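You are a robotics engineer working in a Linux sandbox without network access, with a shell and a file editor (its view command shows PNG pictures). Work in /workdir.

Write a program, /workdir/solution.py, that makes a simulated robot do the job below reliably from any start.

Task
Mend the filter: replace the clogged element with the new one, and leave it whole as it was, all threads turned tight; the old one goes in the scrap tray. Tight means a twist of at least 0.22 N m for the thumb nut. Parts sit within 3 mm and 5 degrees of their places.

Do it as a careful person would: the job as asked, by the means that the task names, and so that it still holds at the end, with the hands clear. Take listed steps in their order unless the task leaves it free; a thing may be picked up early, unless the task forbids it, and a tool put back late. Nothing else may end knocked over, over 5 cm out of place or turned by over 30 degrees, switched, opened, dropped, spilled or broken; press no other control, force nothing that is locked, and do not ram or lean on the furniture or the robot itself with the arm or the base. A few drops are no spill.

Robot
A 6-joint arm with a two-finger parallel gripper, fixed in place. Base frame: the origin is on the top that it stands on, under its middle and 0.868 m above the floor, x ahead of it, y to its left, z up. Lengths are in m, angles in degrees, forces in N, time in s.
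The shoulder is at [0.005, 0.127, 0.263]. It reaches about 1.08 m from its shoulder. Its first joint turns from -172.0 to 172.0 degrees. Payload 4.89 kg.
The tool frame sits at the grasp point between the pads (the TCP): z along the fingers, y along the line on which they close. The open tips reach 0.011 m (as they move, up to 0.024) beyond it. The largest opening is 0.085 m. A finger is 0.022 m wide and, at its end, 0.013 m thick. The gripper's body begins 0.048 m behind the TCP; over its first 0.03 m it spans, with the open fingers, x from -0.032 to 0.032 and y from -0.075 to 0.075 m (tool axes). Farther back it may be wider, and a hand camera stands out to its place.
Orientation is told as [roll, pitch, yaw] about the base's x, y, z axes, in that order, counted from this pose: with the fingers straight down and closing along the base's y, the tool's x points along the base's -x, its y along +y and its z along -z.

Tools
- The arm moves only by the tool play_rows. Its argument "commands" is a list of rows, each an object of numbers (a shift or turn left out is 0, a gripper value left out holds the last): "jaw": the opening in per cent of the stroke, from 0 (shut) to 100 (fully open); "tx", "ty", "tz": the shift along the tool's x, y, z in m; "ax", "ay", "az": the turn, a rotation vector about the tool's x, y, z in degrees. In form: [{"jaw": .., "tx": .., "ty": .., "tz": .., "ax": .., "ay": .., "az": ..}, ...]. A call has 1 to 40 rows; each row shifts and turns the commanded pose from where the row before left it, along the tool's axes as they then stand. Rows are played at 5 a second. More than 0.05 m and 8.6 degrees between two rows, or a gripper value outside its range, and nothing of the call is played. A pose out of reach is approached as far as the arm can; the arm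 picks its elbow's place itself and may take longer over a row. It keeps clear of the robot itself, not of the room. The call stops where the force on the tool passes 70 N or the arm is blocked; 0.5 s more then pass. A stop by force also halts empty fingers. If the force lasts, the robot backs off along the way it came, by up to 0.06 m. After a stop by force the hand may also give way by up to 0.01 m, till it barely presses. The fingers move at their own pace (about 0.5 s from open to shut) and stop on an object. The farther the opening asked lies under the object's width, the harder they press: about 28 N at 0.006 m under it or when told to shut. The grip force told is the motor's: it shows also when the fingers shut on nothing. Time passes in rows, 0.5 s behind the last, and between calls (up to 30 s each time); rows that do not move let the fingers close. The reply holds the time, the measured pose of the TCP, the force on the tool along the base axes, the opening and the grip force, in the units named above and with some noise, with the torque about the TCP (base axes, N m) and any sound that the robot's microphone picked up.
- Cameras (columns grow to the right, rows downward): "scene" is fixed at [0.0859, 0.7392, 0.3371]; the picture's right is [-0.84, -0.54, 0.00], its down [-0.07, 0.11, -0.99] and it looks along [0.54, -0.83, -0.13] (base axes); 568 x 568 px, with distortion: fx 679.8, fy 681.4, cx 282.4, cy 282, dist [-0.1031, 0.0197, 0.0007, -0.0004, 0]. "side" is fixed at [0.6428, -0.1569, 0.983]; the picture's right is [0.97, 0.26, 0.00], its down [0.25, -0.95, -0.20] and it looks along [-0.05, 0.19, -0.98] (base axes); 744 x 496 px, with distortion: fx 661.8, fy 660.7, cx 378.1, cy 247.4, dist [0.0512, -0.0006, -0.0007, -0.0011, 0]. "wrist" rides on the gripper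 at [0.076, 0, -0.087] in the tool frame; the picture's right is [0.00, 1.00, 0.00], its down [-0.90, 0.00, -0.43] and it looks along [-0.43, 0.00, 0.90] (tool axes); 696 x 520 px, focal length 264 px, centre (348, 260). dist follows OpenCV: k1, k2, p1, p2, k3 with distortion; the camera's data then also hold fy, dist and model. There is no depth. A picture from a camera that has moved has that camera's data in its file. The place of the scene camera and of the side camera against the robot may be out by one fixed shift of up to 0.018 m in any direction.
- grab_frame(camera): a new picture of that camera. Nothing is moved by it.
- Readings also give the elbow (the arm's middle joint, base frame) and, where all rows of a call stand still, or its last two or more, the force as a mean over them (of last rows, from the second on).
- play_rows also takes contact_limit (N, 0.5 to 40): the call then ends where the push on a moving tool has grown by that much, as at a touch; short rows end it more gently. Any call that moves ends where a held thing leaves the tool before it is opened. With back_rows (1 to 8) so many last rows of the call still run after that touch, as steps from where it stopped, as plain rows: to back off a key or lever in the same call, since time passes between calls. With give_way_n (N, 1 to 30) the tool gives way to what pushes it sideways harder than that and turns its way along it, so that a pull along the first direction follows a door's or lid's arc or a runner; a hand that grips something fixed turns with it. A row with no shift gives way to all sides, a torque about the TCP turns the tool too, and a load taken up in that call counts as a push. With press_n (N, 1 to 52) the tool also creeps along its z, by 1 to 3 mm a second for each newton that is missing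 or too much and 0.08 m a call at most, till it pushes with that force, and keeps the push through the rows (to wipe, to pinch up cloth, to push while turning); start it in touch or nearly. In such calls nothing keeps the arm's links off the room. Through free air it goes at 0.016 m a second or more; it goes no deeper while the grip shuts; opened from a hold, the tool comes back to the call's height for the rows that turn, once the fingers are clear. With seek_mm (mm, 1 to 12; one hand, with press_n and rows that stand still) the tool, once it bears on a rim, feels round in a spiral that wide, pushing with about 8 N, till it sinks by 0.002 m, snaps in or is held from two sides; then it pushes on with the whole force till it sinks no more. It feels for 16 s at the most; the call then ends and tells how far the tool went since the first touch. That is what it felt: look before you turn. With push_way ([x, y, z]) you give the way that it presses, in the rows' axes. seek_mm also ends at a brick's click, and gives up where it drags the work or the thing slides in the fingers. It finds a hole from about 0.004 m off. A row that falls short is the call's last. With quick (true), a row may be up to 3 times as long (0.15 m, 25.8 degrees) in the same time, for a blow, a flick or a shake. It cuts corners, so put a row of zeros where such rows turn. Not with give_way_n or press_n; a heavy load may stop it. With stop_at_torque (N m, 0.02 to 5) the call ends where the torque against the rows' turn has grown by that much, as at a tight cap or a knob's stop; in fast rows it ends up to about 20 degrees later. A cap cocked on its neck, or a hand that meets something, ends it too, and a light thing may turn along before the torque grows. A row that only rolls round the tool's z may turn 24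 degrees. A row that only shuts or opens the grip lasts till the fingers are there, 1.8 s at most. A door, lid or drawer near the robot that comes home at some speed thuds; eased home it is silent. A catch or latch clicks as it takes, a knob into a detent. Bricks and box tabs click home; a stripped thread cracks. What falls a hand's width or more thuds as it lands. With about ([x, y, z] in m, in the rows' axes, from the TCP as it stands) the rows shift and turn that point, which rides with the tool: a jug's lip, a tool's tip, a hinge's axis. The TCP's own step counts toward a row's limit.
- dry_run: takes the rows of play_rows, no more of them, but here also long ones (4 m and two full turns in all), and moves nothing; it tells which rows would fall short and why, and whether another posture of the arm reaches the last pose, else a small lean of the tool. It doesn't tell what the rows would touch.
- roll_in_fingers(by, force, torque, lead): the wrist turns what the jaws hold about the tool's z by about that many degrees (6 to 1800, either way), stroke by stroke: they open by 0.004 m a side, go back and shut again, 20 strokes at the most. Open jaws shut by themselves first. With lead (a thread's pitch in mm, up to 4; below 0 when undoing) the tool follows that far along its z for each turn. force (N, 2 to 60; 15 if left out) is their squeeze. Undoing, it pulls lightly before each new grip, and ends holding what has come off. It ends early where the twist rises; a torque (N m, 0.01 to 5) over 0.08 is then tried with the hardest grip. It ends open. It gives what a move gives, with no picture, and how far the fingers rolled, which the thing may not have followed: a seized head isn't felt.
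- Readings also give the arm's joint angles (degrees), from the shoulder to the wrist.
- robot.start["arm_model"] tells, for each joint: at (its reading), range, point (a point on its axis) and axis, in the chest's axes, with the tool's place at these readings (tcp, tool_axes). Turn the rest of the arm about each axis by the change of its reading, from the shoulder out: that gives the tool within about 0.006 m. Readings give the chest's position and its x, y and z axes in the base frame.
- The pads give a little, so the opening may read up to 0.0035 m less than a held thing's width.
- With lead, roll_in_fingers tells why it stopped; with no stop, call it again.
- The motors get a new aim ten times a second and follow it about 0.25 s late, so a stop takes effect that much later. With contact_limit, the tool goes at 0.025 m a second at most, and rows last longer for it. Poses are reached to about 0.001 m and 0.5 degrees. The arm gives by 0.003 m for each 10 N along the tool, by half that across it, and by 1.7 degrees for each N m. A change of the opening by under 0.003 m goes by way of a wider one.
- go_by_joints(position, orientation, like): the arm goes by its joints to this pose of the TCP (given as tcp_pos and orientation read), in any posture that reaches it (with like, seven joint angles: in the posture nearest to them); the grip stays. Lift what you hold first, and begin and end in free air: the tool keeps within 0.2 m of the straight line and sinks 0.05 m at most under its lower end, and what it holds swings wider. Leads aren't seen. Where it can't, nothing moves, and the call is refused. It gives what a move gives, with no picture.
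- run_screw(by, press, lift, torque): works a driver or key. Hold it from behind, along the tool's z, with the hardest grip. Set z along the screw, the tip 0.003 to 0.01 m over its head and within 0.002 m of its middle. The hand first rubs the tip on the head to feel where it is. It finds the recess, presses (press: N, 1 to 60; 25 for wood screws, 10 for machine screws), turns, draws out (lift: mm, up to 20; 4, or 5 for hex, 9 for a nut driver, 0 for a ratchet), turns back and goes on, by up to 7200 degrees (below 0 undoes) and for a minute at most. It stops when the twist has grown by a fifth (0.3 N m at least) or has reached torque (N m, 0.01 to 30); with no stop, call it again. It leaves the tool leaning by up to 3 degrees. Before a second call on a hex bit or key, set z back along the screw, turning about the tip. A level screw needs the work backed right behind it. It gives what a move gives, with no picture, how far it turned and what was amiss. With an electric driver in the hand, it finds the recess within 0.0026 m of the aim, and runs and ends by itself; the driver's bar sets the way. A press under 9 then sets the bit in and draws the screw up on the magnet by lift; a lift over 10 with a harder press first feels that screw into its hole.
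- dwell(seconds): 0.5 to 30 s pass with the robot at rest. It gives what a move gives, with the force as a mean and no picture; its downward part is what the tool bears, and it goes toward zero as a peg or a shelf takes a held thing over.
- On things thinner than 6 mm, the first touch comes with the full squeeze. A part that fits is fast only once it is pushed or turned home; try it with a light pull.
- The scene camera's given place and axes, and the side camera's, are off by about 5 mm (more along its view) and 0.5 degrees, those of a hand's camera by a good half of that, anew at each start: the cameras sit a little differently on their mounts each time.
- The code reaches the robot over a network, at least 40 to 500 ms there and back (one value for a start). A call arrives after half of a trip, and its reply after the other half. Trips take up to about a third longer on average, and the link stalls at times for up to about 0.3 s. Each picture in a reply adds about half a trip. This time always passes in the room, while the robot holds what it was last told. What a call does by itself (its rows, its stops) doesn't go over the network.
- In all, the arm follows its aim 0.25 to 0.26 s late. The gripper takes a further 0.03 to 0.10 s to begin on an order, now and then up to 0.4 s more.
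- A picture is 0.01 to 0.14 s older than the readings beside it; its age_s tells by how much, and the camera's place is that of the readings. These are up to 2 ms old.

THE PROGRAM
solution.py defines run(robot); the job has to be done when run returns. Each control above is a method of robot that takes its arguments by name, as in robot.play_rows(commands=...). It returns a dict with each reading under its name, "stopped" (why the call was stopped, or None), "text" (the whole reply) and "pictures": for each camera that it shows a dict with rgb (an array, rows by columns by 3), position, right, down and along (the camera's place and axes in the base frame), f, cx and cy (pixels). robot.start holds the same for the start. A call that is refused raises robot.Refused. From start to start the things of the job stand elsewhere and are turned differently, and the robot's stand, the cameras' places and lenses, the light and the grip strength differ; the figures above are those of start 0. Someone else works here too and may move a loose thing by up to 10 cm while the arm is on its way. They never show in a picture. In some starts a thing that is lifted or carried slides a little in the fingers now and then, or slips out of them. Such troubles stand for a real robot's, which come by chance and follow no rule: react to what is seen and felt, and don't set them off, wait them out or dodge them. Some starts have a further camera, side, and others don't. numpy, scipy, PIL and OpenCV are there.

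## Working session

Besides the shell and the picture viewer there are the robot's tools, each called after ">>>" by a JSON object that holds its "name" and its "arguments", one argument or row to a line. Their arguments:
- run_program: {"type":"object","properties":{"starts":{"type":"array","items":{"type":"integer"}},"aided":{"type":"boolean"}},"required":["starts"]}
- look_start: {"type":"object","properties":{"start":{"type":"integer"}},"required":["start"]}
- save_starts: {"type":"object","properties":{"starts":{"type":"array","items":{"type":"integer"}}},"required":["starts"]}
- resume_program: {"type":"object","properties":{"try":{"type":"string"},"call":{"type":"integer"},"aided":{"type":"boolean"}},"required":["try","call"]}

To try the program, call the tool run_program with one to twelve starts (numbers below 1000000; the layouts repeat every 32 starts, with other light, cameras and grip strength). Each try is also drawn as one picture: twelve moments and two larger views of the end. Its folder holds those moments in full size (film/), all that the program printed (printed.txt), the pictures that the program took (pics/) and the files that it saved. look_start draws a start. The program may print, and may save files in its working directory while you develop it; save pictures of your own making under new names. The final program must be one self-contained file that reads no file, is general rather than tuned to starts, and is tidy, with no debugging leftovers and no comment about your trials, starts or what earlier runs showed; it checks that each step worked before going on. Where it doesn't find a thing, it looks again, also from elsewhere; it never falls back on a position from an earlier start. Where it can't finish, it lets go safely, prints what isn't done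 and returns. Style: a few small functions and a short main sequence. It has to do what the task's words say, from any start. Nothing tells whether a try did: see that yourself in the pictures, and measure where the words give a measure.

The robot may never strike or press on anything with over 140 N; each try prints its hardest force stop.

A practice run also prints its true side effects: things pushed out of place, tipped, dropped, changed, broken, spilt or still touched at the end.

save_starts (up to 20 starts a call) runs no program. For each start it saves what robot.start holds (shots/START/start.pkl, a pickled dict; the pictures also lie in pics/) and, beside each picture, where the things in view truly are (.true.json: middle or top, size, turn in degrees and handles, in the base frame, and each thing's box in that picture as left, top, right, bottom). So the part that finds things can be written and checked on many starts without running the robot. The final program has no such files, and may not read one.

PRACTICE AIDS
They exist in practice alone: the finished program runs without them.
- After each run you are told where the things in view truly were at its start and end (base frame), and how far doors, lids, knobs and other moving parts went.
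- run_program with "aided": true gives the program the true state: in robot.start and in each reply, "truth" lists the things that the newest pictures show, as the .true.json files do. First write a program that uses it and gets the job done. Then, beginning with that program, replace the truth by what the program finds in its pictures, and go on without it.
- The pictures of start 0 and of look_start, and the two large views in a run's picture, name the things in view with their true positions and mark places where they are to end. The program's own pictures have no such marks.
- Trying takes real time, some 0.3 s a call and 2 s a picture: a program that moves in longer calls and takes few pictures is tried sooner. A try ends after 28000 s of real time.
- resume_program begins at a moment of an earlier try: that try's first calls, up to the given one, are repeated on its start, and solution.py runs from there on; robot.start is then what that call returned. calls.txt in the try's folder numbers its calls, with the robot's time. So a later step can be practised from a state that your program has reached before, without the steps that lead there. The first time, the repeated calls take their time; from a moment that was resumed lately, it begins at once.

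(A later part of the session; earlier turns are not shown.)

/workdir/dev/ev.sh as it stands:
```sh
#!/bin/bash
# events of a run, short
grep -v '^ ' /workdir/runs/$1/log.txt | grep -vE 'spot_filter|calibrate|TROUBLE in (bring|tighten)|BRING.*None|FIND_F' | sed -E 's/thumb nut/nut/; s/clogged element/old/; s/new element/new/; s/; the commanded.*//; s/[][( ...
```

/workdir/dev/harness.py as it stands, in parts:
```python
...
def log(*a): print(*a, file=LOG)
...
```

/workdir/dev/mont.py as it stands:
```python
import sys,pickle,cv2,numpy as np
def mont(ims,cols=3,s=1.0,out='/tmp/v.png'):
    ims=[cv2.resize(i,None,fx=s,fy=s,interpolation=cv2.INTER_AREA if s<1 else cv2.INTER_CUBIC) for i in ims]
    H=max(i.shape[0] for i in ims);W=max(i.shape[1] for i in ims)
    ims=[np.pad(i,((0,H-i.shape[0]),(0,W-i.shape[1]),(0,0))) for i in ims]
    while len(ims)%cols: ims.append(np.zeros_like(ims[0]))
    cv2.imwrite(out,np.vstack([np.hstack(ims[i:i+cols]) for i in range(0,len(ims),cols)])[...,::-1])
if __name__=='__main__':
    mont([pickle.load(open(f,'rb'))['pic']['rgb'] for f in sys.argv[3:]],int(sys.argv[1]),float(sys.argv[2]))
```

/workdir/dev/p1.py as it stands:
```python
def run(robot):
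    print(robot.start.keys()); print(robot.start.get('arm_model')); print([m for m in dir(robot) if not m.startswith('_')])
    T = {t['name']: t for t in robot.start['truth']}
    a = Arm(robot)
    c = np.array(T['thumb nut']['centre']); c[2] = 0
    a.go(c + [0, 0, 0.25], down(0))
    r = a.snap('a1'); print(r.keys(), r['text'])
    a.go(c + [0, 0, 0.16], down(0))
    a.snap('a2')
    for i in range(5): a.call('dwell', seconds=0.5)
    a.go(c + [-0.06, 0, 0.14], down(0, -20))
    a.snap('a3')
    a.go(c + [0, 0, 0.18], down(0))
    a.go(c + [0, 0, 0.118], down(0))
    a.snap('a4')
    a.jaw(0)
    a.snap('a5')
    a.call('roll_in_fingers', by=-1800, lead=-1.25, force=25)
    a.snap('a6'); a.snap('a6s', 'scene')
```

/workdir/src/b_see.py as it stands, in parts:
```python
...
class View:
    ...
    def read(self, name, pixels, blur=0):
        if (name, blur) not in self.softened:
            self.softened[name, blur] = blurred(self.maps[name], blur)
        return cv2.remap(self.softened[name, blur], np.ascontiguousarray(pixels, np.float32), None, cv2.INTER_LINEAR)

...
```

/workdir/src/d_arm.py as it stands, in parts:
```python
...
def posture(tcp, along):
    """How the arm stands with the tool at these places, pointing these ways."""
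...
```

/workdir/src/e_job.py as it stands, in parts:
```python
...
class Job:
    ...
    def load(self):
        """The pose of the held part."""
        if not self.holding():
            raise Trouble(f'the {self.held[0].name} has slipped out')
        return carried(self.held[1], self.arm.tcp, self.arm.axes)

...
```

>>> {"name": "run_program", "arguments": {
  "starts": [163,166,167,168,170,171,172,175],
  "aided": true
}}

```text
start 163: the program ran to its end; ended at 1017 s after 249 calls; force stops 0; side effects: none; picture: runs/032_start163/film.png
truly, at the start (base frame, m): element middle [0.468, 0.005, 0.027], turned -130.0 degrees; filter bowl middle [0.6, -0.015, 0.073], turned 180.0 degrees; thumb nut middle [0.6, -0.015, 0.116], turned 180.0 degrees; clogged element middle [0.6, -0.015, 0.067], turned 180.0 degrees; scrap tray top [0.77, -0.01, 0.004], turned 180.0 degrees
truly, at the end (base frame, m): element middle [0.6, -0.016, 0.067], turned -126.0 degrees; filter bowl middle [0.6, -0.016, 0.073], turned 178.0 degrees; thumb nut middle [0.6, -0.015, 0.116], turned 25.0 degrees; clogged element middle [0.764, -0.013, 0.031], turned 180.0 degrees; scrap tray top [0.77, -0.01, 0.004], turned 180.0 degrees; scrap tray middle [0.77, -0.01, 0.011], turned 180.0 degrees; engraved plate middle [0.785, -0.25, 0.008], turned -179.0 degrees; outfeed tray middle [0.71, -0.25, 0.007], turned 180.0 degrees; black plate middle [0.916, -0.25, 0.008], turned -180.0 degrees; chip brush middle [0.555, -0.275, 0.008], turned -90.0 degrees; black plate middle [0.99, -0.25, 0.008], turned 178.0 degrees; infeed tray middle [0.99, -0.25, 0.007], turned 180.0 degrees; top tool cabinet drawer middle [0.615, -0.042, -0.169], slid to 0.0 (shut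 0.0, open 0.375); black plate middle [1.065, -0.25, 0.008], turned -179.0 degrees; sanding block middle [0.4, -0.23, 0.015], turned -176.0 degrees; engraving bit middle [0.718, -0.46, 0.032], turned 180.0 degrees
truly, parts that move: top tool cabinet drawer slides from 0 (shut) to 375 (open) mm: 0 at the start, 0 to 0 on the way, 0 at the end; second tool cabinet drawer slides from 0 (shut) to 375 (open) mm: 0 at the start, 0 to 0 on the way, 0 at the end; gauge lift lever turns from 0 (shut) to 50 (open) degrees: -0 at the start, -0 to -0 on the way, -0 at the end; gauge plunger slides from 0 (shut) to 26 (open) mm: -0 at the start, -0 to -0 on the way, -0 at the end; bench scale tare button slides from 0 (shut) to 2 (open) mm: -0 at the start, -0 to -0 on the way, -0 at the end; third tool cabinet drawer slides from 0 (shut) to 375 (open) mm: 0 at the start, 0 to 0 on the way, 0 at the end
Trying again: the held thing left the tool
Trying again: the bowl has moved
Trying again: the held thing left the tool
The filter is mended.

start 166: the program ran to its end; ended at 764 s after 181 calls; force stops 0; side effects: none; picture: runs/032_start166/film.png
truly, at the start (base frame, m): element middle [0.112, 0.654, 0.027], turned -148.0 degrees; filter bowl middle [0.015, 0.7, 0.073], turned -90.0 degrees; thumb nut middle [0.015, 0.7, 0.116], turned -90.0 degrees; clogged element middle [0.015, 0.7, 0.067], turned -90.0 degrees; scrap tray top [0.01, 0.87, 0.004], turned -90.0 degrees
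truly, at the end (base frame, m): element middle [0.015, 0.699, 0.067], turned -132.0 degrees; filter bowl middle [0.015, 0.7, 0.073], turned -86.0 degrees; thumb nut middle [0.015, 0.7, 0.116], turned -83.0 degrees; clogged element middle [0.008, 0.866, 0.031], turned -90.0 degrees; scrap tray top [0.01, 0.87, 0.004], turned -90.0 degrees; scrap tray middle [0.01, 0.87, 0.011], turned -90.0 degrees; engraved plate middle [0.25, 0.885, 0.008], turned -89.0 degrees; outfeed tray middle [0.25, 0.81, 0.007], turned -90.0 degrees; black plate middle [0.25, 1.016, 0.008], turned -90.0 degrees; chip brush middle [0.275, 0.655, 0.008], turned 0.0 degrees; black plate middle [0.25, 1.09, 0.008], turned -92.0 degrees; infeed tray middle [0.25, 1.09, 0.007], turned -90.0 degrees; top tool cabinet drawer middle [0.042, 0.715, -0.169], slid to 0.0 (shut 0.0, open 0.375); black plate middle [0.25, 1.165, 0.008], turned -89.0 degrees; sanding block middle [0.23, 0.5, 0.015], turned -86.0 degrees; engraving bit middle [0.46, 0.818, 0.032], turned -90.0 degrees
truly, parts that move: gauge lift lever turns from 0 (shut) to 50 (open) degrees: -0 at the start, -0 to -0 on the way, -0 at the end; top tool cabinet drawer slides from 0 (shut) to 375 (open) mm: 0 at the start, 0 to 0 on the way, 0 at the end; gauge plunger slides from 0 (shut) to 26 (open) mm: -0 at the start, -0 to -0 on the way, -0 at the end; bench scale tare button slides from 0 (shut) to 2 (open) mm: -0 at the start, -0 to -0 on the way, -0 at the end
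Trying again: the held thing left the tool
Trying again: the held thing left the tool
The filter is mended.

start 167: the program ran to its end; ended at 680 s after 187 calls; force stops 0; side effects: none; picture: runs/032_start167/film.png
truly, at the start (base frame, m): element middle [0.399, -0.474, 0.027], turned 158.0 degrees; filter bowl middle [0.555, -0.506, 0.073], turned 135.0 degrees; thumb nut middle [0.555, -0.506, 0.116], turned 135.0 degrees; clogged element middle [0.555, -0.506, 0.067], turned 135.0 degrees; scrap tray top [0.679, -0.622, 0.004], turned 135.0 degrees; gauge lift lever middle [0.121, -0.646, 0.148], turned to -0.0 degrees (shut 0.0, open 50.0); sanding block middle [0.262, -0.516, 0.015], turned 139.0 degrees; sponge middle [0.148, -0.403, 0.016]; gauge plunger middle [0.141, -0.693, 0.069], slid to -0.0 (shut 0.0, open 0.026); bench scale tare button middle [-0.006, -0.452, 0.019], slid to -0.0 (shut 0.0, open 0.002); chip brush middle [0.339, -0.658, 0.008], turned -135.0 degrees; bench scale middle [-0.028, -0.552, 0.009], turned 135.0 degrees
truly, at the end (base frame, m): element middle [0.393, -0.475, 0.027], turned 161.0 degrees; filter bowl middle [0.555, -0.506, 0.073], turned 135.0 degrees; thumb nut middle [0.378, -0.394, 0.017], turned 46.0 degrees; clogged element middle [0.555, -0.506, 0.067], turned 135.0 degrees; scrap tray top [0.679, -0.622, 0.004], turned 135.0 degrees; sanding block middle [0.262, -0.516, 0.015], turned 139.0 degrees; sponge middle [0.148, -0.403, 0.016]; chip brush middle [0.339, -0.658, 0.008], turned -135.0 degrees; gauge lift lever middle [0.121, -0.646, 0.148], turned to -0.0 degrees (shut 0.0, open 50.0); gauge plunger middle [0.141, -0.693, 0.069], slid to -0.0 (shut 0.0, open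 0.026); top tool cabinet drawer middle [0.547, -0.535, -0.169], slid to 0.0 (shut 0.0, open 0.375); bench scale tare button middle [-0.006, -0.452, 0.019], slid to -0.0 (shut 0.0, open 0.002); outfeed tray middle [0.467, -0.75, 0.007], turned 135.0 degrees; scrap tray middle [0.679, -0.622, 0.011], turned 135.0 degrees
truly, parts that move: gauge lift lever turns from 0 (shut) to 50 (open) degrees: -0 at the start, -0 to -0 on the way, -0 at the end; gauge plunger slides from 0 (shut) to 26 (open) mm: -0 at the start, -0 to -0 on the way, -0 at the end; bench scale tare button slides from 0 (shut) to 2 (open) mm: -0 at the start, -0 to -0 on the way, -0 at the end; top tool cabinet drawer slides from 0 (shut) to 375 (open) mm: 0 at the start, 0 to 0 on the way, 0 at the end; second tool cabinet drawer slides from 0 (shut) to 375 (open) mm: 0 at the start, 0 to 0 on the way, 0 at the end; third tool cabinet drawer slides from 0 (shut) to 375 (open) mm: 0 at the start, 0 to 0 on the way, 0 at the end
Trying again: the held thing left the tool
Trying again: out of reach, approached as far as the arm can
Trying again: out of reach, approached as far as the arm can
Trying again: out of reach, approached as far as the arm can
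Trying again: out of reach, approached as far as the arm can
Trying again: out of reach, approached as far as the arm can
Trying again: out of reach, approached as far as the arm can
Trying again: out of reach, approached as far as the arm can
Trying again: out of reach, approached as far as the arm can
Trying again: out of reach, approached as far as the arm can
Trying again: out of reach, approached as far as the arm can
Stopped: too many attempts. Not done: taking the nut off, taking the bowl off, scrapping the clogged element, fitting the new element, fitting the bowl, fitting and tightening the nut, checking the scrap tray

start 168: the program ran to its end; ended at 996 s after 248 calls; force stops 0; side effects: none; picture: runs/032_start168/film.png
truly, at the start (base frame, m): element middle [0.576, 0.065, 0.027], turned 11.0 degrees; filter bowl middle [0.7, 0.085, 0.073], turned -180.0 degrees; thumb nut middle [0.7, 0.085, 0.116], turned -180.0 degrees; clogged element middle [0.7, 0.085, 0.067], turned -180.0 degrees; scrap tray top [0.87, 0.09, 0.004], turned -180.0 degrees; gauge lift lever middle [0.492, -0.321, 0.148], turned to -0.0 degrees (shut 0.0, open 50.0); sanding block middle [0.5, -0.13, 0.015], turned -176.0 degrees; gauge plunger middle [0.54, -0.34, 0.069], slid to -0.0 (shut 0.0, open 0.026); chip brush middle [0.655, -0.175, 0.008], turned -90.0 degrees; sponge middle [0.34, -0.13, 0.016]; outfeed tray middle [0.81, -0.15, 0.007], turned 180.0 degrees
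truly, at the end (base frame, m): element middle [0.7, 0.085, 0.067], turned -2.0 degrees; filter bowl middle [0.699, 0.085, 0.073], turned -180.0 degrees; thumb nut middle [0.7, 0.085, 0.116], turned -178.0 degrees; clogged element middle [0.867, 0.093, 0.031], turned -180.0 degrees; scrap tray top [0.87, 0.09, 0.004], turned -180.0 degrees; scrap tray middle [0.87, 0.09, 0.011], turned -180.0 degrees; engraved plate middle [0.885, -0.15, 0.008], turned -179.0 degrees; outfeed tray middle [0.81, -0.15, 0.007], turned 180.0 degrees; black plate middle [1.016, -0.15, 0.008], turned -179.0 degrees; black plate middle [1.09, -0.15, 0.008], turned 178.0 degrees; chip brush middle [0.655, -0.175, 0.008], turned -90.0 degrees; infeed tray middle [1.09, -0.15, 0.007], turned -180.0 degrees; top tool cabinet drawer middle [0.715, 0.059, -0.169], slid to 0.0 (shut 0.0, open 0.375); sanding block middle [0.5, -0.134, 0.015], turned -176.0 degrees; engraving bit middle [0.786, -0.36, 0.032], turned -180.0 degrees; engraving bit middle [0.754, -0.36, 0.032], turned -180.0 degrees
truly, parts that move: gauge lift lever turns from 0 (shut) to 50 (open) degrees: -0 at the start, -0 to -0 on the way, -0 at the end; gauge plunger slides from 0 (shut) to 26 (open) mm: -0 at the start, -0 to -0 on the way, -0 at the end; top tool cabinet drawer slides from 0 (shut) to 375 (open) mm: 0 at the start, 0 to 0 on the way, 0 at the end; second tool cabinet drawer slides from 0 (shut) to 375 (open) mm: 0 at the start, 0 to 0 on the way, 0 at the end; bench scale tare button slides from 0 (shut) to 2 (open) mm: -0 at the start, -0 to -0 on the way, -0 at the end; third tool cabinet drawer slides from 0 (shut) to 375 (open) mm: 0 at the start, 0 to 0 on the way, 0 at the end
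Trying again: the held thing left the tool
Trying again: the held thing left the tool
Trying again: the new element has moved
The filter is mended.

start 170: the program ran to its end; ended at 941 s after 228 calls; force stops 0; side effects: none; picture: runs/032_start170/film.png
truly, at the start (base frame, m): element middle [0.542, 0.038, 0.027], turned -139.0 degrees; filter bowl middle [0.7, -0.015, 0.073], turned -180.0 degrees; thumb nut middle [0.7, -0.015, 0.116], turned -180.0 degrees; clogged element middle [0.7, -0.015, 0.067], turned -180.0 degrees; scrap tray top [0.87, -0.01, 0.004], turned -180.0 degrees
truly, at the end (base frame, m): element middle [0.7, -0.015, 0.067], turned 158.0 degrees; filter bowl middle [0.701, -0.015, 0.073], turned 180.0 degrees; thumb nut middle [0.7, -0.015, 0.116], turned -37.0 degrees; clogged element middle [0.866, -0.013, 0.031], turned 180.0 degrees; scrap tray top [0.87, -0.01, 0.004], turned 180.0 degrees; scrap tray middle [0.87, -0.01, 0.011], turned 180.0 degrees; engraved plate middle [0.885, -0.25, 0.008], turned -179.0 degrees; outfeed tray middle [0.81, -0.25, 0.007], turned 180.0 degrees; black plate middle [1.016, -0.25, 0.008], turned -179.0 degrees; chip brush middle [0.655, -0.275, 0.008], turned -90.0 degrees; black plate middle [1.09, -0.25, 0.008], turned 178.0 degrees; infeed tray middle [1.09, -0.25, 0.007], turned -180.0 degrees; top tool cabinet drawer middle [0.715, -0.041, -0.169], slid to 0.0 (shut 0.0, open 0.375); black plate middle [1.165, -0.25, 0.008], turned -179.0 degrees; sanding block middle [0.5, -0.23, 0.015], turned -176.0 degrees; engraving bit middle [0.818, -0.46, 0.032], turned -180.0 degrees
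truly, parts that move: top tool cabinet drawer slides from 0 (shut) to 375 (open) mm: 0 at the start, 0 to 0 on the way, 0 at the end; second tool cabinet drawer slides from 0 (shut) to 375 (open) mm: 0 at the start, 0 to 0 on the way, 0 at the end; gauge lift lever turns from 0 (shut) to 50 (open) degrees: -0 at the start, -0 to -0 on the way, -0 at the end; gauge plunger slides from 0 (shut) to 26 (open) mm: -0 at the start, -0 to -0 on the way, -0 at the end; third tool cabinet drawer slides from 0 (shut) to 375 (open) mm: 0 at the start, 0 to 0 on the way, 0 at the end; bench scale tare button slides from 0 (shut) to 2 (open) mm: -0 at the start, -0 to -0 on the way, -0 at the end
Trying again: the held thing left the tool
Trying again: the held thing left the tool
The filter is mended.

start 171: the program ran to its end; ended at 1112 s after 295 calls; force stops 0; side effects: none; picture: runs/032_start171/film.png
truly, at the start (base frame, m): element middle [0.857, -0.071, 0.027], turned -176.0 degrees; filter bowl middle [0.8, 0.015, 0.073], turned 0.0 degrees; thumb nut middle [0.8, 0.015, 0.116], turned 0.0 degrees; clogged element middle [0.8, 0.015, 0.067], turned 0.0 degrees; scrap tray top [0.63, 0.01, 0.004], turned 0.0 degrees; black plate middle [0.41, 0.25, 0.008], turned -2.0 degrees; black plate middle [0.484, 0.25, 0.008], turned 0.0 degrees; infeed tray middle [0.41, 0.25, 0.007], turned 0.0 degrees; buffer tray middle [0.48, 0.44, 0.007], turned 0.0 degrees; black plate middle [0.335, 0.25, 0.008], turned 1.0 degrees; engraved plate middle [0.615, 0.25, 0.008], turned 1.0 degrees; miscut plate middle [0.52, 0.572, 0.004], turned 91.0 degrees; engraving bit middle [0.682, 0.46, 0.032], turned 0.0 degrees
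truly, at the end (base frame, m): element middle [0.8, 0.015, 0.067], turned 113.0 degrees; filter bowl middle [0.8, 0.016, 0.073], turned -31.0 degrees; thumb nut middle [0.8, 0.015, 0.116], turned 177.0 degrees; clogged element middle [0.637, 0.012, 0.031], turned -1.0 degrees; scrap tray top [0.631, 0.01, 0.004], turned 0.0 degrees; scrap tray middle [0.631, 0.01, 0.011], turned 0.0 degrees; engraved plate middle [0.615, 0.25, 0.008], turned 1.0 degrees; outfeed tray middle [0.69, 0.25, 0.007], turned 0.0 degrees; black plate middle [0.484, 0.25, 0.008], turned 0.0 degrees; top tool cabinet drawer middle [0.785, 0.041, -0.169], slid to 0.0 (shut 0.0, open 0.375); black plate middle [0.41, 0.25, 0.008], turned -2.0 degrees; infeed tray middle [0.41, 0.25, 0.007], turned 0.0 degrees; chip brush middle [0.845, 0.275, 0.008], turned 90.0 degrees; black plate middle [0.335, 0.25, 0.008], turned 1.0 degrees
truly, parts that move: top tool cabinet drawer slides from 0 (shut) to 375 (open) mm: 0 at the start, 0 to 0 on the way, 0 at the end; second tool cabinet drawer slides from 0 (shut) to 375 (open) mm: 0 at the start, 0 to 0 on the way, 0 at the end; gauge lift lever turns from 0 (shut) to 50 (open) degrees: -0 at the start, -0 to -0 on the way, -0 at the end; gauge plunger slides from 0 (shut) to 26 (open) mm: -0 at the start, -0 to -0 on the way, -0 at the end
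Trying again: the held thing left the tool
Trying again: the held thing left the tool
Trying again: something is in the way of the fingers at the new element
Trying again: something is in the way of the fingers at the new element
Trying again: something is in the way of the fingers at the new element
Trying again: the fingers missed the new element
Trying again: stopped in row 9: the arm was blocked (forearm on something outside); the commanded pose is now the measured one
The filter is mended.

start 172: the program ran to its end; ended at 884 s after 230 calls; force stops 0; side effects: none; picture: runs/032_start172/film.png
truly, at the start (base frame, m): element middle [0.526, 0.123, 0.027], turned 106.0 degrees; filter bowl middle [0.7, 0.085, 0.073], turned 180.0 degrees; thumb nut middle [0.7, 0.085, 0.116], turned 180.0 degrees; clogged element middle [0.7, 0.085, 0.067], turned 180.0 degrees; scrap tray top [0.87, 0.09, 0.004], turned 180.0 degrees; gauge lift lever middle [0.492, -0.322, 0.148], turned to -0.0 degrees (shut 0.0, open 50.0); gauge plunger middle [0.54, -0.34, 0.069], slid to -0.0 (shut 0.0, open 0.026); sanding block middle [0.5, -0.13, 0.015], turned -176.0 degrees; sponge middle [0.34, -0.13, 0.016]; chip brush middle [0.655, -0.175, 0.008], turned -90.0 degrees
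truly, at the end (base frame, m): element middle [0.7, 0.084, 0.067], turned 160.0 degrees; filter bowl middle [0.699, 0.085, 0.073], turned -180.0 degrees; thumb nut middle [0.7, 0.085, 0.116], turned -27.0 degrees; clogged element middle [0.865, 0.086, 0.031], turned 180.0 degrees; scrap tray top [0.87, 0.09, 0.004], turned 180.0 degrees; scrap tray middle [0.87, 0.09, 0.011], turned 180.0 degrees; engraved plate middle [0.885, -0.15, 0.008], turned -179.0 degrees; outfeed tray middle [0.81, -0.15, 0.007], turned 180.0 degrees; black plate middle [1.016, -0.15, 0.008], turned -180.0 degrees; chip brush middle [0.655, -0.175, 0.008], turned -90.0 degrees; black plate middle [1.09, -0.15, 0.008], turned 178.0 degrees; infeed tray middle [1.09, -0.15, 0.007], turned 180.0 degrees; top tool cabinet drawer middle [0.715, 0.058, -0.169], slid to 0.0 (shut 0.0, open 0.375); black plate middle [1.165, -0.15, 0.008], turned -179.0 degrees; sanding block middle [0.5, -0.13, 0.015], turned -176.0 degrees; engraving bit middle [0.818, -0.36, 0.032], turned 180.0 degrees
truly, parts that move: gauge lift lever turns from 0 (shut) to 50 (open) degrees: -0 at the start, -0 to -0 on the way, -0 at the end; gauge plunger slides from 0 (shut) to 26 (open) mm: -0 at the start, -0 to -0 on the way, -0 at the end; top tool cabinet drawer slides from 0 (shut) to 375 (open) mm: 0 at the start, 0 to 0 on the way, 0 at the end; second tool cabinet drawer slides from 0 (shut) to 375 (open) mm: 0 at the start, 0 to 0 on the way, 0 at the end; third tool cabinet drawer slides from 0 (shut) to 375 (open) mm: 0 at the start, 0 to 0 on the way, 0 at the end; bench scale tare button slides from 0 (shut) to 2 (open) mm: -0 at the start, -0 to -0 on the way, -0 at the end
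Trying again: the held thing left the tool
Trying again: the fingers missed the new element
Trying again: the held thing left the tool
The filter is mended.

start 175: the program ran to its end; ended at 772 s after 196 calls; force stops 0; side effects: none; picture: runs/032_start175/film.png
truly, at the start (base frame, m): element middle [1.037, 0.039, 0.027], turned 107.0 degrees; filter bowl middle [0.8, 0.015, 0.073], turned 0.0 degrees; thumb nut middle [0.8, 0.015, 0.116], turned 0.0 degrees; clogged element middle [0.8, 0.015, 0.067], turned 0.0 degrees; scrap tray top [0.63, 0.01, 0.004], turned 0.0 degrees; scrap tray middle [0.63, 0.01, 0.011], turned 0.0 degrees
truly, at the end (base frame, m): element middle [1.037, 0.039, 0.027], turned 107.0 degrees; filter bowl middle [0.8, 0.015, 0.073], turned 0.0 degrees; thumb nut middle [1.117, 0.219, 0.011], turned -56.0 degrees; clogged element middle [0.8, 0.015, 0.067], turned 0.0 degrees; scrap tray top [0.63, 0.01, 0.004], turned 0.0 degrees; sanding block middle [1.0, 0.23, 0.015], turned 4.0 degrees; sponge middle [1.186, 0.246, 0.016]; gauge lift lever middle [1.008, 0.421, 0.148], turned to -0.0 degrees (shut 0.0, open 50.0); bench scale tare button middle [1.235, 0.374, 0.019], slid to -0.0 (shut 0.0, open 0.002); gauge plunger middle [0.96, 0.44, 0.069], slid to -0.0 (shut 0.0, open 0.026); bench scale middle [1.18, 0.46, 0.009], turned 0.0 degrees; chip brush middle [0.845, 0.275, 0.008], turned 90.0 degrees; pressboard lot tag middle [1.38, 0.276, 0.001], turned 3.0 degrees; outfeed tray middle [0.69, 0.25, 0.007], turned 0.0 degrees; microfibre cloth middle [1.476, 0.067, 0.003]; engraving bit middle [0.746, 0.46, 0.032], turned 0.0 degrees
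truly, parts that move: top tool cabinet drawer slides from 0 (shut) to 375 (open) mm: 0 at the start, 0 to 0 on the way, 0 at the end; gauge lift lever turns from 0 (shut) to 50 (open) degrees: -0 at the start, -0 to -0 on the way, -0 at the end; gauge plunger slides from 0 (shut) to 26 (open) mm: -0 at the start, -0 to -0 on the way, -0 at the end; bench scale tare button slides from 0 (shut) to 2 (open) mm: -0 at the start, -0 to -0 on the way, -0 at the end
Trying again: the held thing left the tool
Trying again: stopped in row 12: the arm was blocked (forearm on something outside); the commanded pose is now the measured one
Trying again: stopped in row 12: the arm was blocked (forearm on something outside); the commanded pose is now the measured one
Trying again: stopped in row 13: the arm was blocked (forearm on something outside); the commanded pose is now the measured one
Trying again: stopped in row 12: the arm was blocked (forearm on something outside); the commanded pose is now the measured one
Trying again: out of reach, approached as far as the arm can
Trying again: out of reach, approached as far as the arm can
Trying again: out of reach, approached as far as the arm can
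Trying again: out of reach, approached as far as the arm can
Trying again: out of reach, approached as far as the arm can
Trying again: out of reach, approached as far as the arm can
Trying again: out of reach, approached as far as the arm can
Stopped: too many attempts. Not done: taking the nut off, taking the bowl off, scrapping the clogged element, fitting the new element, fitting the bowl, fitting and tightening the nut, checking the scrap tray
```

```bash
cd /workdir && dev/ev.sh 032_start167 | sed -n '4,14p'; grep -B4 -A5 -m1 "TROUBLE in .* out of reach" runs/032_start167/log.txt | cut -c1-260; grep -B1 "TROUBLE in pick out of reach" runs/032_start167/log.txt | grep "^ " | cut -c1-200;  grep -B2 -m1 "TROUBLE in .* out of reach" runs/029_start161/log.txt | cut -c1-260
```

```text
UNSCREW None
DROPPED travel 3 .534 -.49 .179
TROUBLE in put the held thing left the tool
SPOT nut 38 40 .43 -.447 .025 -.502 -.865 0 .77 err .7 -1.0 7.5 tilt 90/90 8s
SPOT nut 42 44 .429 -.445 .022 -.583 -.813 0 .67 err -.5 .7 5.1 tilt 90/90 8s
FIT pick nut 47 2.0 .7 0 .6 err 1.6 1.3 0 tilt 90/90
PICK nut .3 -.1 54.4 hold -.002 0 .01 1.0 0 0 err .7 1.7 -.1 tilt 90/90
PUT .379 -.395 .015 -.705 .71 -.003 0 -.3 -45.2
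SPOT nut 57 59 .378 -.394 .019 -.763 .647 0 .64 err .1 .1 2.3 tilt 90/90 19s
FIT pick nut 62 2.1 .2 0 .78 err 2.2 .3 0 tilt 90/90
TROUBLE in pick out of reach approached as far as the arm can
 61 play  17 t 340.8 [0.3666, -0.3842, 0.0716] [-0.4, -40.0, -40.0] F [0.0, 0.0, -0.6] 0.0 gap 0.0565 j [-79.5, 38.9, -32.3]   
FIT pick thumb nut [62] [2.1, 0.2, 0.0] 0.78 err [2.2, 0.3, 0.0] tilt 90/90
 63 play  1 t 342.4 [0.3693, -0.3826, 0.0734] [-0.3, -39.9, -40.1] F [0.5, 0.0, 0.1] 0.03 gap 0.0565 j [-79.1, 39.0, -31.7]   
 64 play {'contact_limit': 5} 11 t 345.1 [0.3684, -0.383, 0.0411] [-0.3, -39.9, -40.1] F [-0.5, -0.5, 0.1] 0.0 gap 0.0565 j [-79.1, 46.3, -31.7]   
TROUBLE in pick out of reach, approached as far as the arm can
TROUBLE in bring out of reach, approached as far as the arm can
 65 play  2 t 346.4 [0.3684, -0.3829, 0.0411] [-0.3, -39.9, -40.1] F [0.1, -0.7, 1.0] 0.02 gap 0.0792 j [-79.1, 46.3, -31.7]   
 66 play  4 t 347.9 [0.3692, -0.3834, 0.1499] [-0.3, -39.9, -40.2] F [-0.4, 0.0, 0.2] 0.01 gap 0.0792 j [-79.0, 19.5, -31.6]   
 67 dwel {'seconds': 2} 0 t 350.6 [0.3695, -0.3837, 0.1499] [-0.3, -39.9, -40.1] F [0.6, -0.2, -0.5] -0.01 gap 0.0792 j [-79.0, 19.5, -31.7]   
 68 play  2 t 352.0 [0.3695, -0.3837, 0.1498] [-0.3, -39.9, -40.1] F [-0.5, 0.0, 0.6] -0.03 gap 0.0853 j [-79.0, 19.5, -31.7]   
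 64 play {'contact_limit': 5} 11 t 345.1 [0.3684, -0.383, 0.0411] [-0.3, -39.9, -40.1] F [-0.5, -0.5, 0.1] 0.0 gap 0.0565 j [-79.1, 46.3, -31.7]   
 77 play {'contact_limit': 5} 11 t 382.2 [0.3717, -0.3862, 0.0448] [0.1, -40.0, -43.0] F [0.2, -0.1, 0.0] 0.01 gap 0.0563 j [-77.9, 46.3, -28.1]   
 90 play {'contact_limit': 5} 11 t 421.0 [0.37, -0.3854, 0.0435] [-0.1, -40.0, -42.0] F [-0.6, -0.5, 0.0] 0.01 gap 0.0567 j [-78.2, 46.2, -29.1]   
 103 play {'contact_limit': 5} 12 t 458.1 [0.364, -0.383, 0.0435] [0.2, -39.9, -42.7] F [-0.1, -0.7, 0.6] 0.0 gap 0.0565 j [-79.1, 46.5, -29.4]   
 116 play {'contact_limit': 5} 10 t 494.7 [0.3727, -0.3889, 0.0415] [-0.5, -39.9, -40.7] F [-0.2, 0.6, -1.0] 0.0 gap 0.0562 j [-78.3, 46.3, -30.4]   
 129 play {'contact_limit': 5} 10 t 529.1 [0.3692, -0.3849, 0.0414] [0.0, -40.1, -42.8] F [0.5, 0.3, 0.8] 0.01 gap 0.0564 j [-78.1, 46.5, -28.5]   
 142 play {'contact_limit': 5} 11 t 563.8 [0.3689, -0.3843, 0.0424] [-0.1, -39.6, -40.7] F [0.4, -0.1, 0.1] -0.01 gap 0.0563 j [-78.9, 46.2, -31.1]   
 155 play {'contact_limit': 5} 11 t 598.7 [0.3692, -0.387, 0.0423] [-0.2, -40.2, -42.4] F [0.1, 0.7, 0.3] 0.02 gap 0.0566 j [-78.4, 46.5, -29.0]   
 168 play {'contact_limit': 5} 11 t 634.0 [0.3686, -0.3854, 0.043] [0.0, -39.9, -42.5] F [0.0, -0.6, 0.1] 0.01 gap 0.0566 j [-78.4, 46.1, -29.1]   
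 181 play {'contact_limit': 5} 11 t 669.7 [0.3684, -0.3867, 0.0439] [-0.2, -40.0, -42.4] F [0.2, 0.5, -0.1] -0.02 gap 0.0563 j [-78.4, 46.2, -29.1]   
PICK ('new element', [0.1, 39.7, -90.2], 'hold', [-0.01, -0.0, 0.011, 0.766, 0.0, 0.643], 'err [1.0, -3.5, 0.4] tilt 90/90')
 146 play  20 t 524.9 [0.2987, -0.4461, 0.0655] [4.9, -47.5, -49.9] F [-0.5, 0.4, 0.0] 0.02 gap 0.0417 j [-94.6, 46.2, -35.6]   
TROUBLE in put out of reach, approached as far as the arm can
```

```bash
cd /workdir && dev/ev.sh 032_start171 | sed -n '/DROPPED/,$p' | tail -n +18 | head -42; grep -B3 -A2 "was blocked" runs/032_start171/log.txt | grep "^ " | cut -c1-200; python3 -c "
import pickle;d=pickle.load(open('shots/0/start.pkl','rb'));print([j['range'] for j in d['arm_model']['joints']] if 'joints' in d['arm_model'] else d['arm_model'])"
```

```text
TROUBLE in pick something is in the way of the fingers at the new
SPOT new 159 161 .889 .023 .021 .998 -.067 0 .87 err -.4 -2.5 -.3 tilt 90/90 6s
FIT pick new 164 -5.7 -1.7 0 .33 err -6.1 -4.2 -.7 tilt 90/90
PICK new 30.5 -.5 -3.7 hold .005 0 .02 -1.0 0 0 err -7.7 -5.7 6.7 tilt 90/90
PUT .88 .12 .031 .002 1.0 0 0 .2 90.3
SPOT new 174 176 .885 .126 .02 .987 .16 0 .61 err 5.7 -.3 .3 tilt 90/90 5s
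FIT pick new 179 -10.3 .4 0 .15 err -4.6 .1 .3 tilt 90/90
TROUBLE in pick the fingers missed the new
SPOT new 188 190 .878 .127 .02 -.144 .99 0 .62 err .1 -.4 .3 tilt 90/90 8s
FIT pick new 193 -.1 1.8 0 .56 err 0 1.4 .3 tilt 90/90
PICK new .4 40.2 98.6 hold .003 0 .02 -.766 0 -.643 err .2 1.4 .3 tilt 90/90
TROUBLE in put stopped in row 9: the arm was blocked forearm on something outside
PUT .721 .11 .028 .003 .001 1.0 -.1 -49.8 .4
SPOT new 206 208 .722 .109 .027 0 0 1.0 .91 err .8 -.5 0 tilt 0/0 17s
FIT pick new 211 -.2 .1 0 .81 err .6 -.5 0 tilt 0/0
FIT correct_hold new 215 -.2 0 0 .58 err -.4 -.1 .2 tilt 0/0
PICK new -.2 -.1 -.1 hold .007 0 .025 0 0 -1.0 err -.4 -.1 .2 tilt 0/0
FIT correct_hold new 217 0 0 -.1 .78 err 1.4 .4 -.7 tilt 0/0
PUT .801 .016 .068 .011 .006 1.0 -.5 .4 -14.7
SPOT new 225 227 .8 .014 .068 0 0 1.0 .76 err .4 -1.0 1.0 tilt 0/0 9s
BRING new filter True
SPOT bowl 229 231 .946 -.026 .033 0 0 1.0 .78 err .3 -.7 0 tilt 0/0 6s
FIT pick bowl 234 0 .1 0 1.03 err .3 -.6 0 tilt 0/0
FIT correct_hold bowl 238 -.5 -.1 -.2 .87 err -.9 -.9 .3 tilt 0/0
PICK bowl -.3 -20.0 15.0 hold .006 0 .022 -.342 0 -.94 err -.9 -.9 .3 tilt 0/0
FIT correct_hold bowl 240 0 0 .1 .84 err -1.1 .6 -.3 tilt 0/0
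PUT .8 .017 .073 -.014 .002 1.0 .1 -20.1 -14.4
SPOT bowl 248 250 .801 .016 .072 0 0 1.0 .48 err .7 -.1 -1.0 tilt 0/0 5s
BRING bowl filter True
SPOT nut 252 254 .914 .079 .01 0 0 1.0 .74 err .9 1.0 -.5 tilt 0/0 16s
FIT pick nut 257 .7 -1.9 0 .77 err 1.6 -.9 -.5 tilt 0/0
FIT correct_hold nut 261 .4 .7 .5 .84 err .5 .2 .2 tilt 0/1
PICK nut -.1 30.0 -119.8 hold .007 0 .021 .5 0 -.866 err .5 .2 .2 tilt 0/1
FIT correct_hold nut 263 0 0 -2.7 .68 err -.6 .4 -.8 tilt 0/0
PUT .799 .014 .122 .006 -.004 1.0 -.1 30.4 -46.1
TIGHTEN False
SPOT nut 271 273 .802 .014 .123 0 0 1.0 .93 err 1.6 -.6 -1.2 tilt 0/0 7s
BRING nut filter True
SPOT nut 286 288 .8 .015 .116 0 0 1.0 .94 err .1 -.1 .2 tilt 0/0 7s
TIGHTEN True
SPOT old 290 292 .638 .012 .032 0 0 1.0 .52 err 1.4 .1 .6 tilt 0/0 7s
BRING old tray True
 196 play  2 t 703.1 [0.8761, 0.1431, 0.0336] [0.4, 40.2, 98.6] F [1.1, -0.1, 0.2] 0.03 gap 0.0418 j [11.4, 68.6, -86.0]   
 197 play  25 t 708.8 [0.8672, 0.1198, 0.0672] [0.1, -50.2, -0.2] F [-0.1, -1.0, -1.2] 0.04 gap 0.0418 j [-1.3, 58.3, -0.7]   
 198 play {'contact_limit': 4} 10 t 712.1 [0.8696, 0.1192, 0.0631] [-0.2, -51.3, -0.1] F [-0.3, -0.5, 0.2] 0.0 gap 0.0418 j [-1.4, 59.4, -0.8]   stopped in row 9: the arm was blocked (forearm on somet
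 199 play  1 t 713.0 [0.8662, 0.119, 0.067] [0.0, -50.1, -0.2] F [0.0, -0.6, -1.0] -0.03 gap 0.0418 j [-1.3, 58.3, -0.7]   
 200 play  8 t 716.6 [0.7073, 0.1084, 0.0848] [-0.1, -49.7, 0.5] F [0.5, -0.3, -0.1] -0.04 gap 0.0418 j [-3.1, 47.8, -2.3]   
 201 play {'contact_limit': 4} 14 t 719.7 [0.7076, 0.1103, 0.0427] [-0.1, -49.8, 0.5] F [0.1, 0.0, 1.6] 0.01 gap 0.0418 j [-3.1, 54.0, -2.3]   stopped in row 12: the force on the tool changed by as muTraceback (most recent call last):
  File "<string>", line 2, in <module>
    import pickle;d=pickle.load(open('shots/0/start.pkl','rb'));print([j['range'] for j in d['arm_model']['joints']] if 'joints' in d['arm_model'] else d['arm_model'])
                                                                                                                                    ~^^^^^^^^^^^^^
KeyError: 'arm_model'
```

```bash
cd /workdir && dev/ev.sh 032_start171 | grep -E "old"; cat > dev/t32.py <<'EOF'
exec(open('dev/lib.py').read())
def ax(o): return Rotation.from_euler('xyz',o,degrees=True).as_matrix()*[-1,1,-1]
for t,o in (([0.3684, -0.383, 0.0411],[-0.3, -39.9, -40.1]),([0.2987, -0.4461, 0.0655],[4.9, -47.5, -49.9]),([0.8696, 0.1192, 0.0631],[-0.2, -51.3, -0.1]),([0.7076, 0.1103, 0.0427],[-0.1, -49.8, 0.5])):
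    print(posture(np.array(t),ax(o)[:,2]))
d=pickle.load(open('shots/0/start.pkl','rb')); print(d.keys())
EOF
python3 dev/t32.py; grep -rn "range" dev/p1.py runs/001*/printed.txt | head -5 | cut -c1-1500
```

```text
PICK bowl -.1 .1 -15.0 hold .001 0 .025 0 0 -1.0 err -.4 -.9 .3 tilt 0/0
SPOT old 59 61 .801 .014 .066 0 0 1.0 .65 err .9 -.9 -1.0 tilt 0/0 5s
PICK old -.1 0 -14.8 hold 0 0 .023 0 0 -1.0 err -.3 .3 .3 tilt 0/0
SPOT old 75 77 .636 .013 .031 0 0 1.0 .48 err .9 .6 .2 tilt 0/0 10s
BRING old tray True
FIT correct_hold new 89 1.5 -.9 0 .55 err 1.3 -.7 .1 tilt 0/0
PICK new .1 .1 -30.2 hold -.001 0 .024 0 0 -1.0 err 1.3 -.7 .1 tilt 0/0
PICK new -.5 50.1 -91.2 hold -.008 0 .006 .643 0 .766 err -.6 .2 .6 tilt 90/90
PICK new 30.5 -.5 -3.7 hold .005 0 .02 -1.0 0 0 err -7.7 -5.7 6.7 tilt 90/90
PICK new .4 40.2 98.6 hold .003 0 .02 -.766 0 -.643 err .2 1.4 .3 tilt 90/90
FIT correct_hold new 215 -.2 0 0 .58 err -.4 -.1 .2 tilt 0/0
PICK new -.2 -.1 -.1 hold .007 0 .025 0 0 -1.0 err -.4 -.1 .2 tilt 0/0
FIT correct_hold new 217 0 0 -.1 .78 err 1.4 .4 -.7 tilt 0/0
FIT correct_hold bowl 238 -.5 -.1 -.2 .87 err -.9 -.9 .3 tilt 0/0
PICK bowl -.3 -20.0 15.0 hold .006 0 .022 -.342 0 -.94 err -.9 -.9 .3 tilt 0/0
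FIT correct_hold bowl 240 0 0 .1 .84 err -1.1 .6 -.3 tilt 0/0
FIT correct_hold nut 261 .4 .7 .5 .84 err .5 .2 .2 tilt 0/1
PICK nut -.1 30.0 -119.8 hold .007 0 .021 .5 0 -.866 err .5 .2 .2 tilt 0/1
FIT correct_hold nut 263 0 0 -2.7 .68 err -.6 .4 -.8 tilt 0/0
SPOT old 290 292 .638 .012 .032 0 0 1.0 .52 err 1.4 .1 .6 tilt 0/0 7s
BRING old tray True
Posture(pan=np.float64(-79.15334561835765), lift=np.float64(46.415113844455746), stretch=np.float64(0.2465368269469792), link=array([-0.15751927,  0.82210746, -0.54710786]), wrist=array([[ 0.25047843, -0.2820443 ,  0.22675142],
       [ 0.2347265 , -0.19983356,  0.17204064],
       [ 0.1031205 , -0.22504982,  0.17204064]]))
Posture(pan=np.float64(-94.60489562182448), lift=np.float64(46.37163145972425), stretch=np.float64(0.24857455311988305), link=array([ 0.06619237,  0.82181535, -0.56589583]), wrist=array([[ 0.16838315, -0.32343527,  0.22839531],
       [ 0.17500239, -0.24125373,  0.17180573],
       [ 0.04143494, -0.23049567,  0.17180573]]))
Posture(pan=np.float64(-1.2604713674114378), lift=np.float64(59.39196096428856), stretch=np.float64(0.5696648678413625), link=array([-0.62513496,  0.0137548 , -0.78039546]), wrist=array([[ 0.68073875,  0.12037436,  0.2144078 ],
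       [ 0.61822526,  0.12174984,  0.13636825],
       [ 0.61527758, -0.01221773,  0.13636825]]))
Posture(pan=np.float64(-3.1030804739668834), lift=np.float64(54.18303537986927), stretch=np.float64(0.4159823569236809), link=array([-0.64520099,  0.03497763, -0.7632118 ]), wrist=array([[ 0.52276499,  0.10910935,  0.19890052],
       [ 0.4582449 ,  0.11260712,  0.12257934],
       [ 0.45099114, -0.02119641,  0.12257934]]))
dict_keys(['stopped', 'text', 'time', 'tcp_pos', 'orientation', 'force', 'ft_torque', 'finger_gap', 'grip_force', 'joint angles', 'elbow', 'chest position', 'chest axes', 'pictures'])
dev/p1.py:10:    for i in range(5): a.call('dwell', seconds=0.5)grep: runs/001*/printed.txt: No such file or directory
```

```bash
cd /workdir && cat > dev/t33.py <<'EOF'
exec(open('dev/lib.py').read())
def ax(o): return Rotation.from_euler('xyz',o,degrees=True).as_matrix()*[-1,1,-1]
R=[]
for f in sorted(glob.glob('runs/0[1-9]*/log.txt')):
    L=open(f).read().split('\n')
    for i,l in enumerate(L):
        m=re.search(r' t [\d.]+ (\[.*?\]) (\[.*?\]) F.* j (\[.*?\])',l)
        if not m or not l.startswith(' '): continue
        t,o=np.array(eval(m[1])),eval(m[2]); p=posture(t,ax(o)[:,2])
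        R.append((float(p.stretch),f[5:17],t.round(2),np.round(o),round(float(p.lift)),p.wrist[2,2].round(3),'OUT' if 'out of reach' in L[i+1] else 'BLOCK' if 'blocked' in l else '',round(float(p.pan))))
R.sort(key=lambda r:r[0]); seen=set()
for r in R[:400]:
    k=(r[1],r[4]//10,r[6])
    if k not in seen and r[0]<.27: seen.add(k); print(round(r[0],3),*r[1:])
print('low wrists'); R.sort(key=lambda r:r[5]); seen=set()
for r in R[:200]:
    k=(r[1],r[6])
    if k not in seen and r[5]<.15: seen.add(k); print(round(r[0],3),*r[1:])
print('far'); seen=set()
for r in sorted(R,key=lambda r:-r[0])[:60]:
    k=(r[1],r[6])
    if k not in seen: seen.add(k); print(round(r[0],3),*r[1:])
print('blocks')
for r in R:
    if r[6]=='BLOCK' and r[1]>'02': print(round(r[0],3),*r[1:])
EOF
python3 dev/t33.py | head -70
```

```text
0.161 016_start64/ [ 0.48 -0.02  0.1 ] [ 32. -21. -42.] 27 0.252  -41
0.171 016_start80/ [ 0.46 -0.01  0.2 ] [-30. -46.   2.] 19 0.273 BLOCK -6
0.171 016_start80/ [ 0.46 -0.01  0.2 ] [-30. -46.   2.] 19 0.273  -6
0.175 016_start80/ [0.44 0.05 0.16] [-30. -49.   4.] 37 0.22 BLOCK 7
0.175 016_start80/ [0.44 0.05 0.16] [-30. -49.   4.] 37 0.22  7
0.177 016_start80/ [0.46 0.02 0.18] [-30. -47.   2.] 28 0.246 BLOCK 1
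0.178 016_start80/ [0.46 0.02 0.17] [-30. -47.   2.] 29 0.243  1
0.182 016_start80/ [0.44 0.05 0.13] [-30. -49.   4.] 44 0.197  7
0.202 016_start80/ [0.45 0.   0.23] [-25. -25.  11.] -9 0.371  -10
0.202 016_start80/ [0.45 0.   0.23] [-25. -25.  11.] -9 0.371 BLOCK -10
0.213 016_start69/ [ 0.3  -0.42  0.15] [ 30. -34. -89.] 22 0.269  -93
0.214 016_start80/ [0.46 0.04 0.09] [-30. -49.   4.] 56 0.149  4
0.215 032_start163 [ 0.49 -0.12  0.15] [ -0. -40. -45.] 21 0.273  -27
0.215 016_start69/ [ 0.3  -0.42  0.17] [ 30. -34. -89.] 17 0.286  -93
0.216 031_start162 [ 0.46 -0.07  0.15] [  0. -40. -60.] 17 0.286  -13
0.217 019_start70/ [0.04 0.44 0.15] [ -0. -40.  60.] 21 0.274  83
0.218 031_start162 [ 0.46 -0.07  0.09] [  0. -40. -60.] 34 0.223  -13
0.22 019_start66/ [ 0.49 -0.02  0.15] [ -0. -40. -45.] 19 0.281  -7
0.221 032_start168 [ 0.56 -0.01  0.15] [  1. -50.  -0.] 31 0.234  -27
0.223 019_start66/ [0.48 0.06 0.06] [ -0. -40.  60.] 26 0.256  -35
0.224 031_start162 [ 0.46 -0.07  0.07] [  0. -40. -60.] 40 0.201  -13
0.225 032_start167 [ 0.36 -0.38  0.15] [  0. -40. -43.] 19 0.28  -79
0.225 019_start66/ [0.48 0.06 0.04] [  0. -40.  60.] 31 0.237  -35
0.225 032_start167 [ 0.36 -0.38  0.15] [  0. -40. -43.] 20 0.28  -79
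0.226 019_start70/ [0.05 0.45 0.08] [ -0. -40.  60.] 40 0.201  82
0.227 016_start80/ [0.47 0.05 0.12] [-41. -41.   9.] 41 0.195 BLOCK 10
0.23 032_start163 [ 0.48 -0.16  0.15] [ -0. -50. -60.] 31 0.236  -24
0.23 028_start155 [ 0.36 -0.32  0.09] [ -0. -40.   0.] 22 0.273  -88
0.231 032_start167 [ 0.36 -0.38  0.07] [  0. -40. -42.] 40 0.2  -79
0.233 032_start167 [ 0.36 -0.38  0.07] [  0. -40. -43.] 39 0.203  -79
0.233 028_start155 [ 0.36 -0.32  0.03] [ -0. -40.   0.] 36 0.217  -88
0.234 016_start64/ [0.5  0.   0.14] [ 22.  15. -96.] 7 0.331  -31
0.235 019_start66/ [0.48 0.06 0.15] [ -0. -40.  60.] 5 0.342  -35
0.237 032_start163 [ 0.49 -0.13  0.04] [  0. -40. -45.] 49 0.165  -28
0.237 027_start155 [ 0.24 -0.38  0.15] [  -0.  -50. -120.] 27 0.252  -62
0.237 019_start66/ [ 0.49 -0.02  0.04] [ -0. -40. -45.] 46 0.175  -7
0.237 029_start161 [ 0.29 -0.44  0.15] [  0. -50. -30.] 23 0.27  -101
0.238 026_start148 [ 0.28 -0.4   0.15] [   3.  -43. -107.] 24 0.265  -66
0.239 016_start69/ [ 0.31 -0.43  0.1 ] [ 30. -35. -89.] 36 0.214  -90
0.241 027_start159 [0.05 0.48 0.15] [  0. -50.  60.] 32 0.232  84
0.243 032_start167 [ 0.36 -0.38  0.04] [  0. -40. -43.] 46 0.174 OUT -79
0.244 032_start163 [ 0.49 -0.13  0.03] [  0. -40. -45.] 52 0.151  -27
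0.244 019_start66/ [ 0.49 -0.02  0.03] [ -0. -40. -45.] 51 0.156  -8
0.247 026_start148 [ 0.28 -0.4   0.07] [   4.  -42. -107.] 41 0.192  -66
0.249 029_start161 [ 0.3  -0.45  0.07] [  5. -48. -50.] 46 0.172 OUT -95
0.249 029_start161 [ 0.29 -0.44  0.07] [  0. -50. -30.] 43 0.187  -101
0.25 027_start155 [ 0.23 -0.38  0.08] [  -0.  -50. -120.] 45 0.178  -62
0.25 031_start162 [ 0.56 -0.06  0.05] [  0. -50.  15.] 52 0.151  -43
0.252 032_start168 [ 0.56 -0.01  0.05] [  0. -50.  -0.] 55 0.136  -27
0.254 027_start155 [ 0.23 -0.38  0.06] [  -0.  -50. -120.] 47 0.167 OUT -62
0.255 030_start162 [0.53 0.   0.06] [ -0. -40.  45.] 32 0.233  -37
0.255 016_start64/ [ 0.38 -0.14  0.14] [-0. -0. -1.] -4 0.386  -46
0.256 019_start66/ [ 0.41 -0.03  0.14] [ 0. -0. 59.] -2 0.378  -28
0.258 032_start168 [0.52 0.02 0.15] [  0. -40. -45.] 21 0.283  -1
0.258 027_start159 [0.05 0.48 0.08] [  0. -50.  60.] 49 0.16  84
0.264 032_start168 [ 0.56 -0.01  0.03] [  0. -50.  -0.] 60 0.113  -27
0.264 032_start168 [0.51 0.02 0.05] [  0. -40. -45.] 43 0.184  -1
0.267 016_start64/ [ 0.42 -0.14  0.06] [  0.   0. -45.] 18 0.298  -41
low wrists
0.311 029_start160 [0.6  0.01 0.04] [-23. -48.  21.] 58 0.106  -16
0.388 028_start156 [0.11 0.62 0.03] [ -0. -50.  75.] 56 0.106  72
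0.394 019_start70/ [-0.02  0.61  0.03] [ -0. -50.  75.] 56 0.109  89
0.264 032_start168 [ 0.56 -0.01  0.03] [  0. -50.  -0.] 60 0.113  -27
0.345 016_start69/ [ 0.38 -0.49  0.03] [ -0. -50. -43.] 55 0.116  -82
0.27 032_start163 [ 0.48 -0.16  0.03] [ -0. -50. -60.] 58 0.119  -24
0.327 030_start162 [ 0.57 -0.05  0.03] [  0. -50. -45.] 55 0.119  -8
0.301 019_start66/ [ 0.54 -0.03  0.03] [  0. -50. -45.] 56 0.12  -5
0.259 016_start80/ [0.47 0.05 0.04] [-40. -40.   8.] 59 0.121  10
0.416 032_start171 [0.71 0.11 0.04] [ -0. -50.   0.] 54 0.123  -3
0.611 015_start48/ [0.92 0.13 0.1 ] [  0. -60.   0.] 63 0.131  0
```

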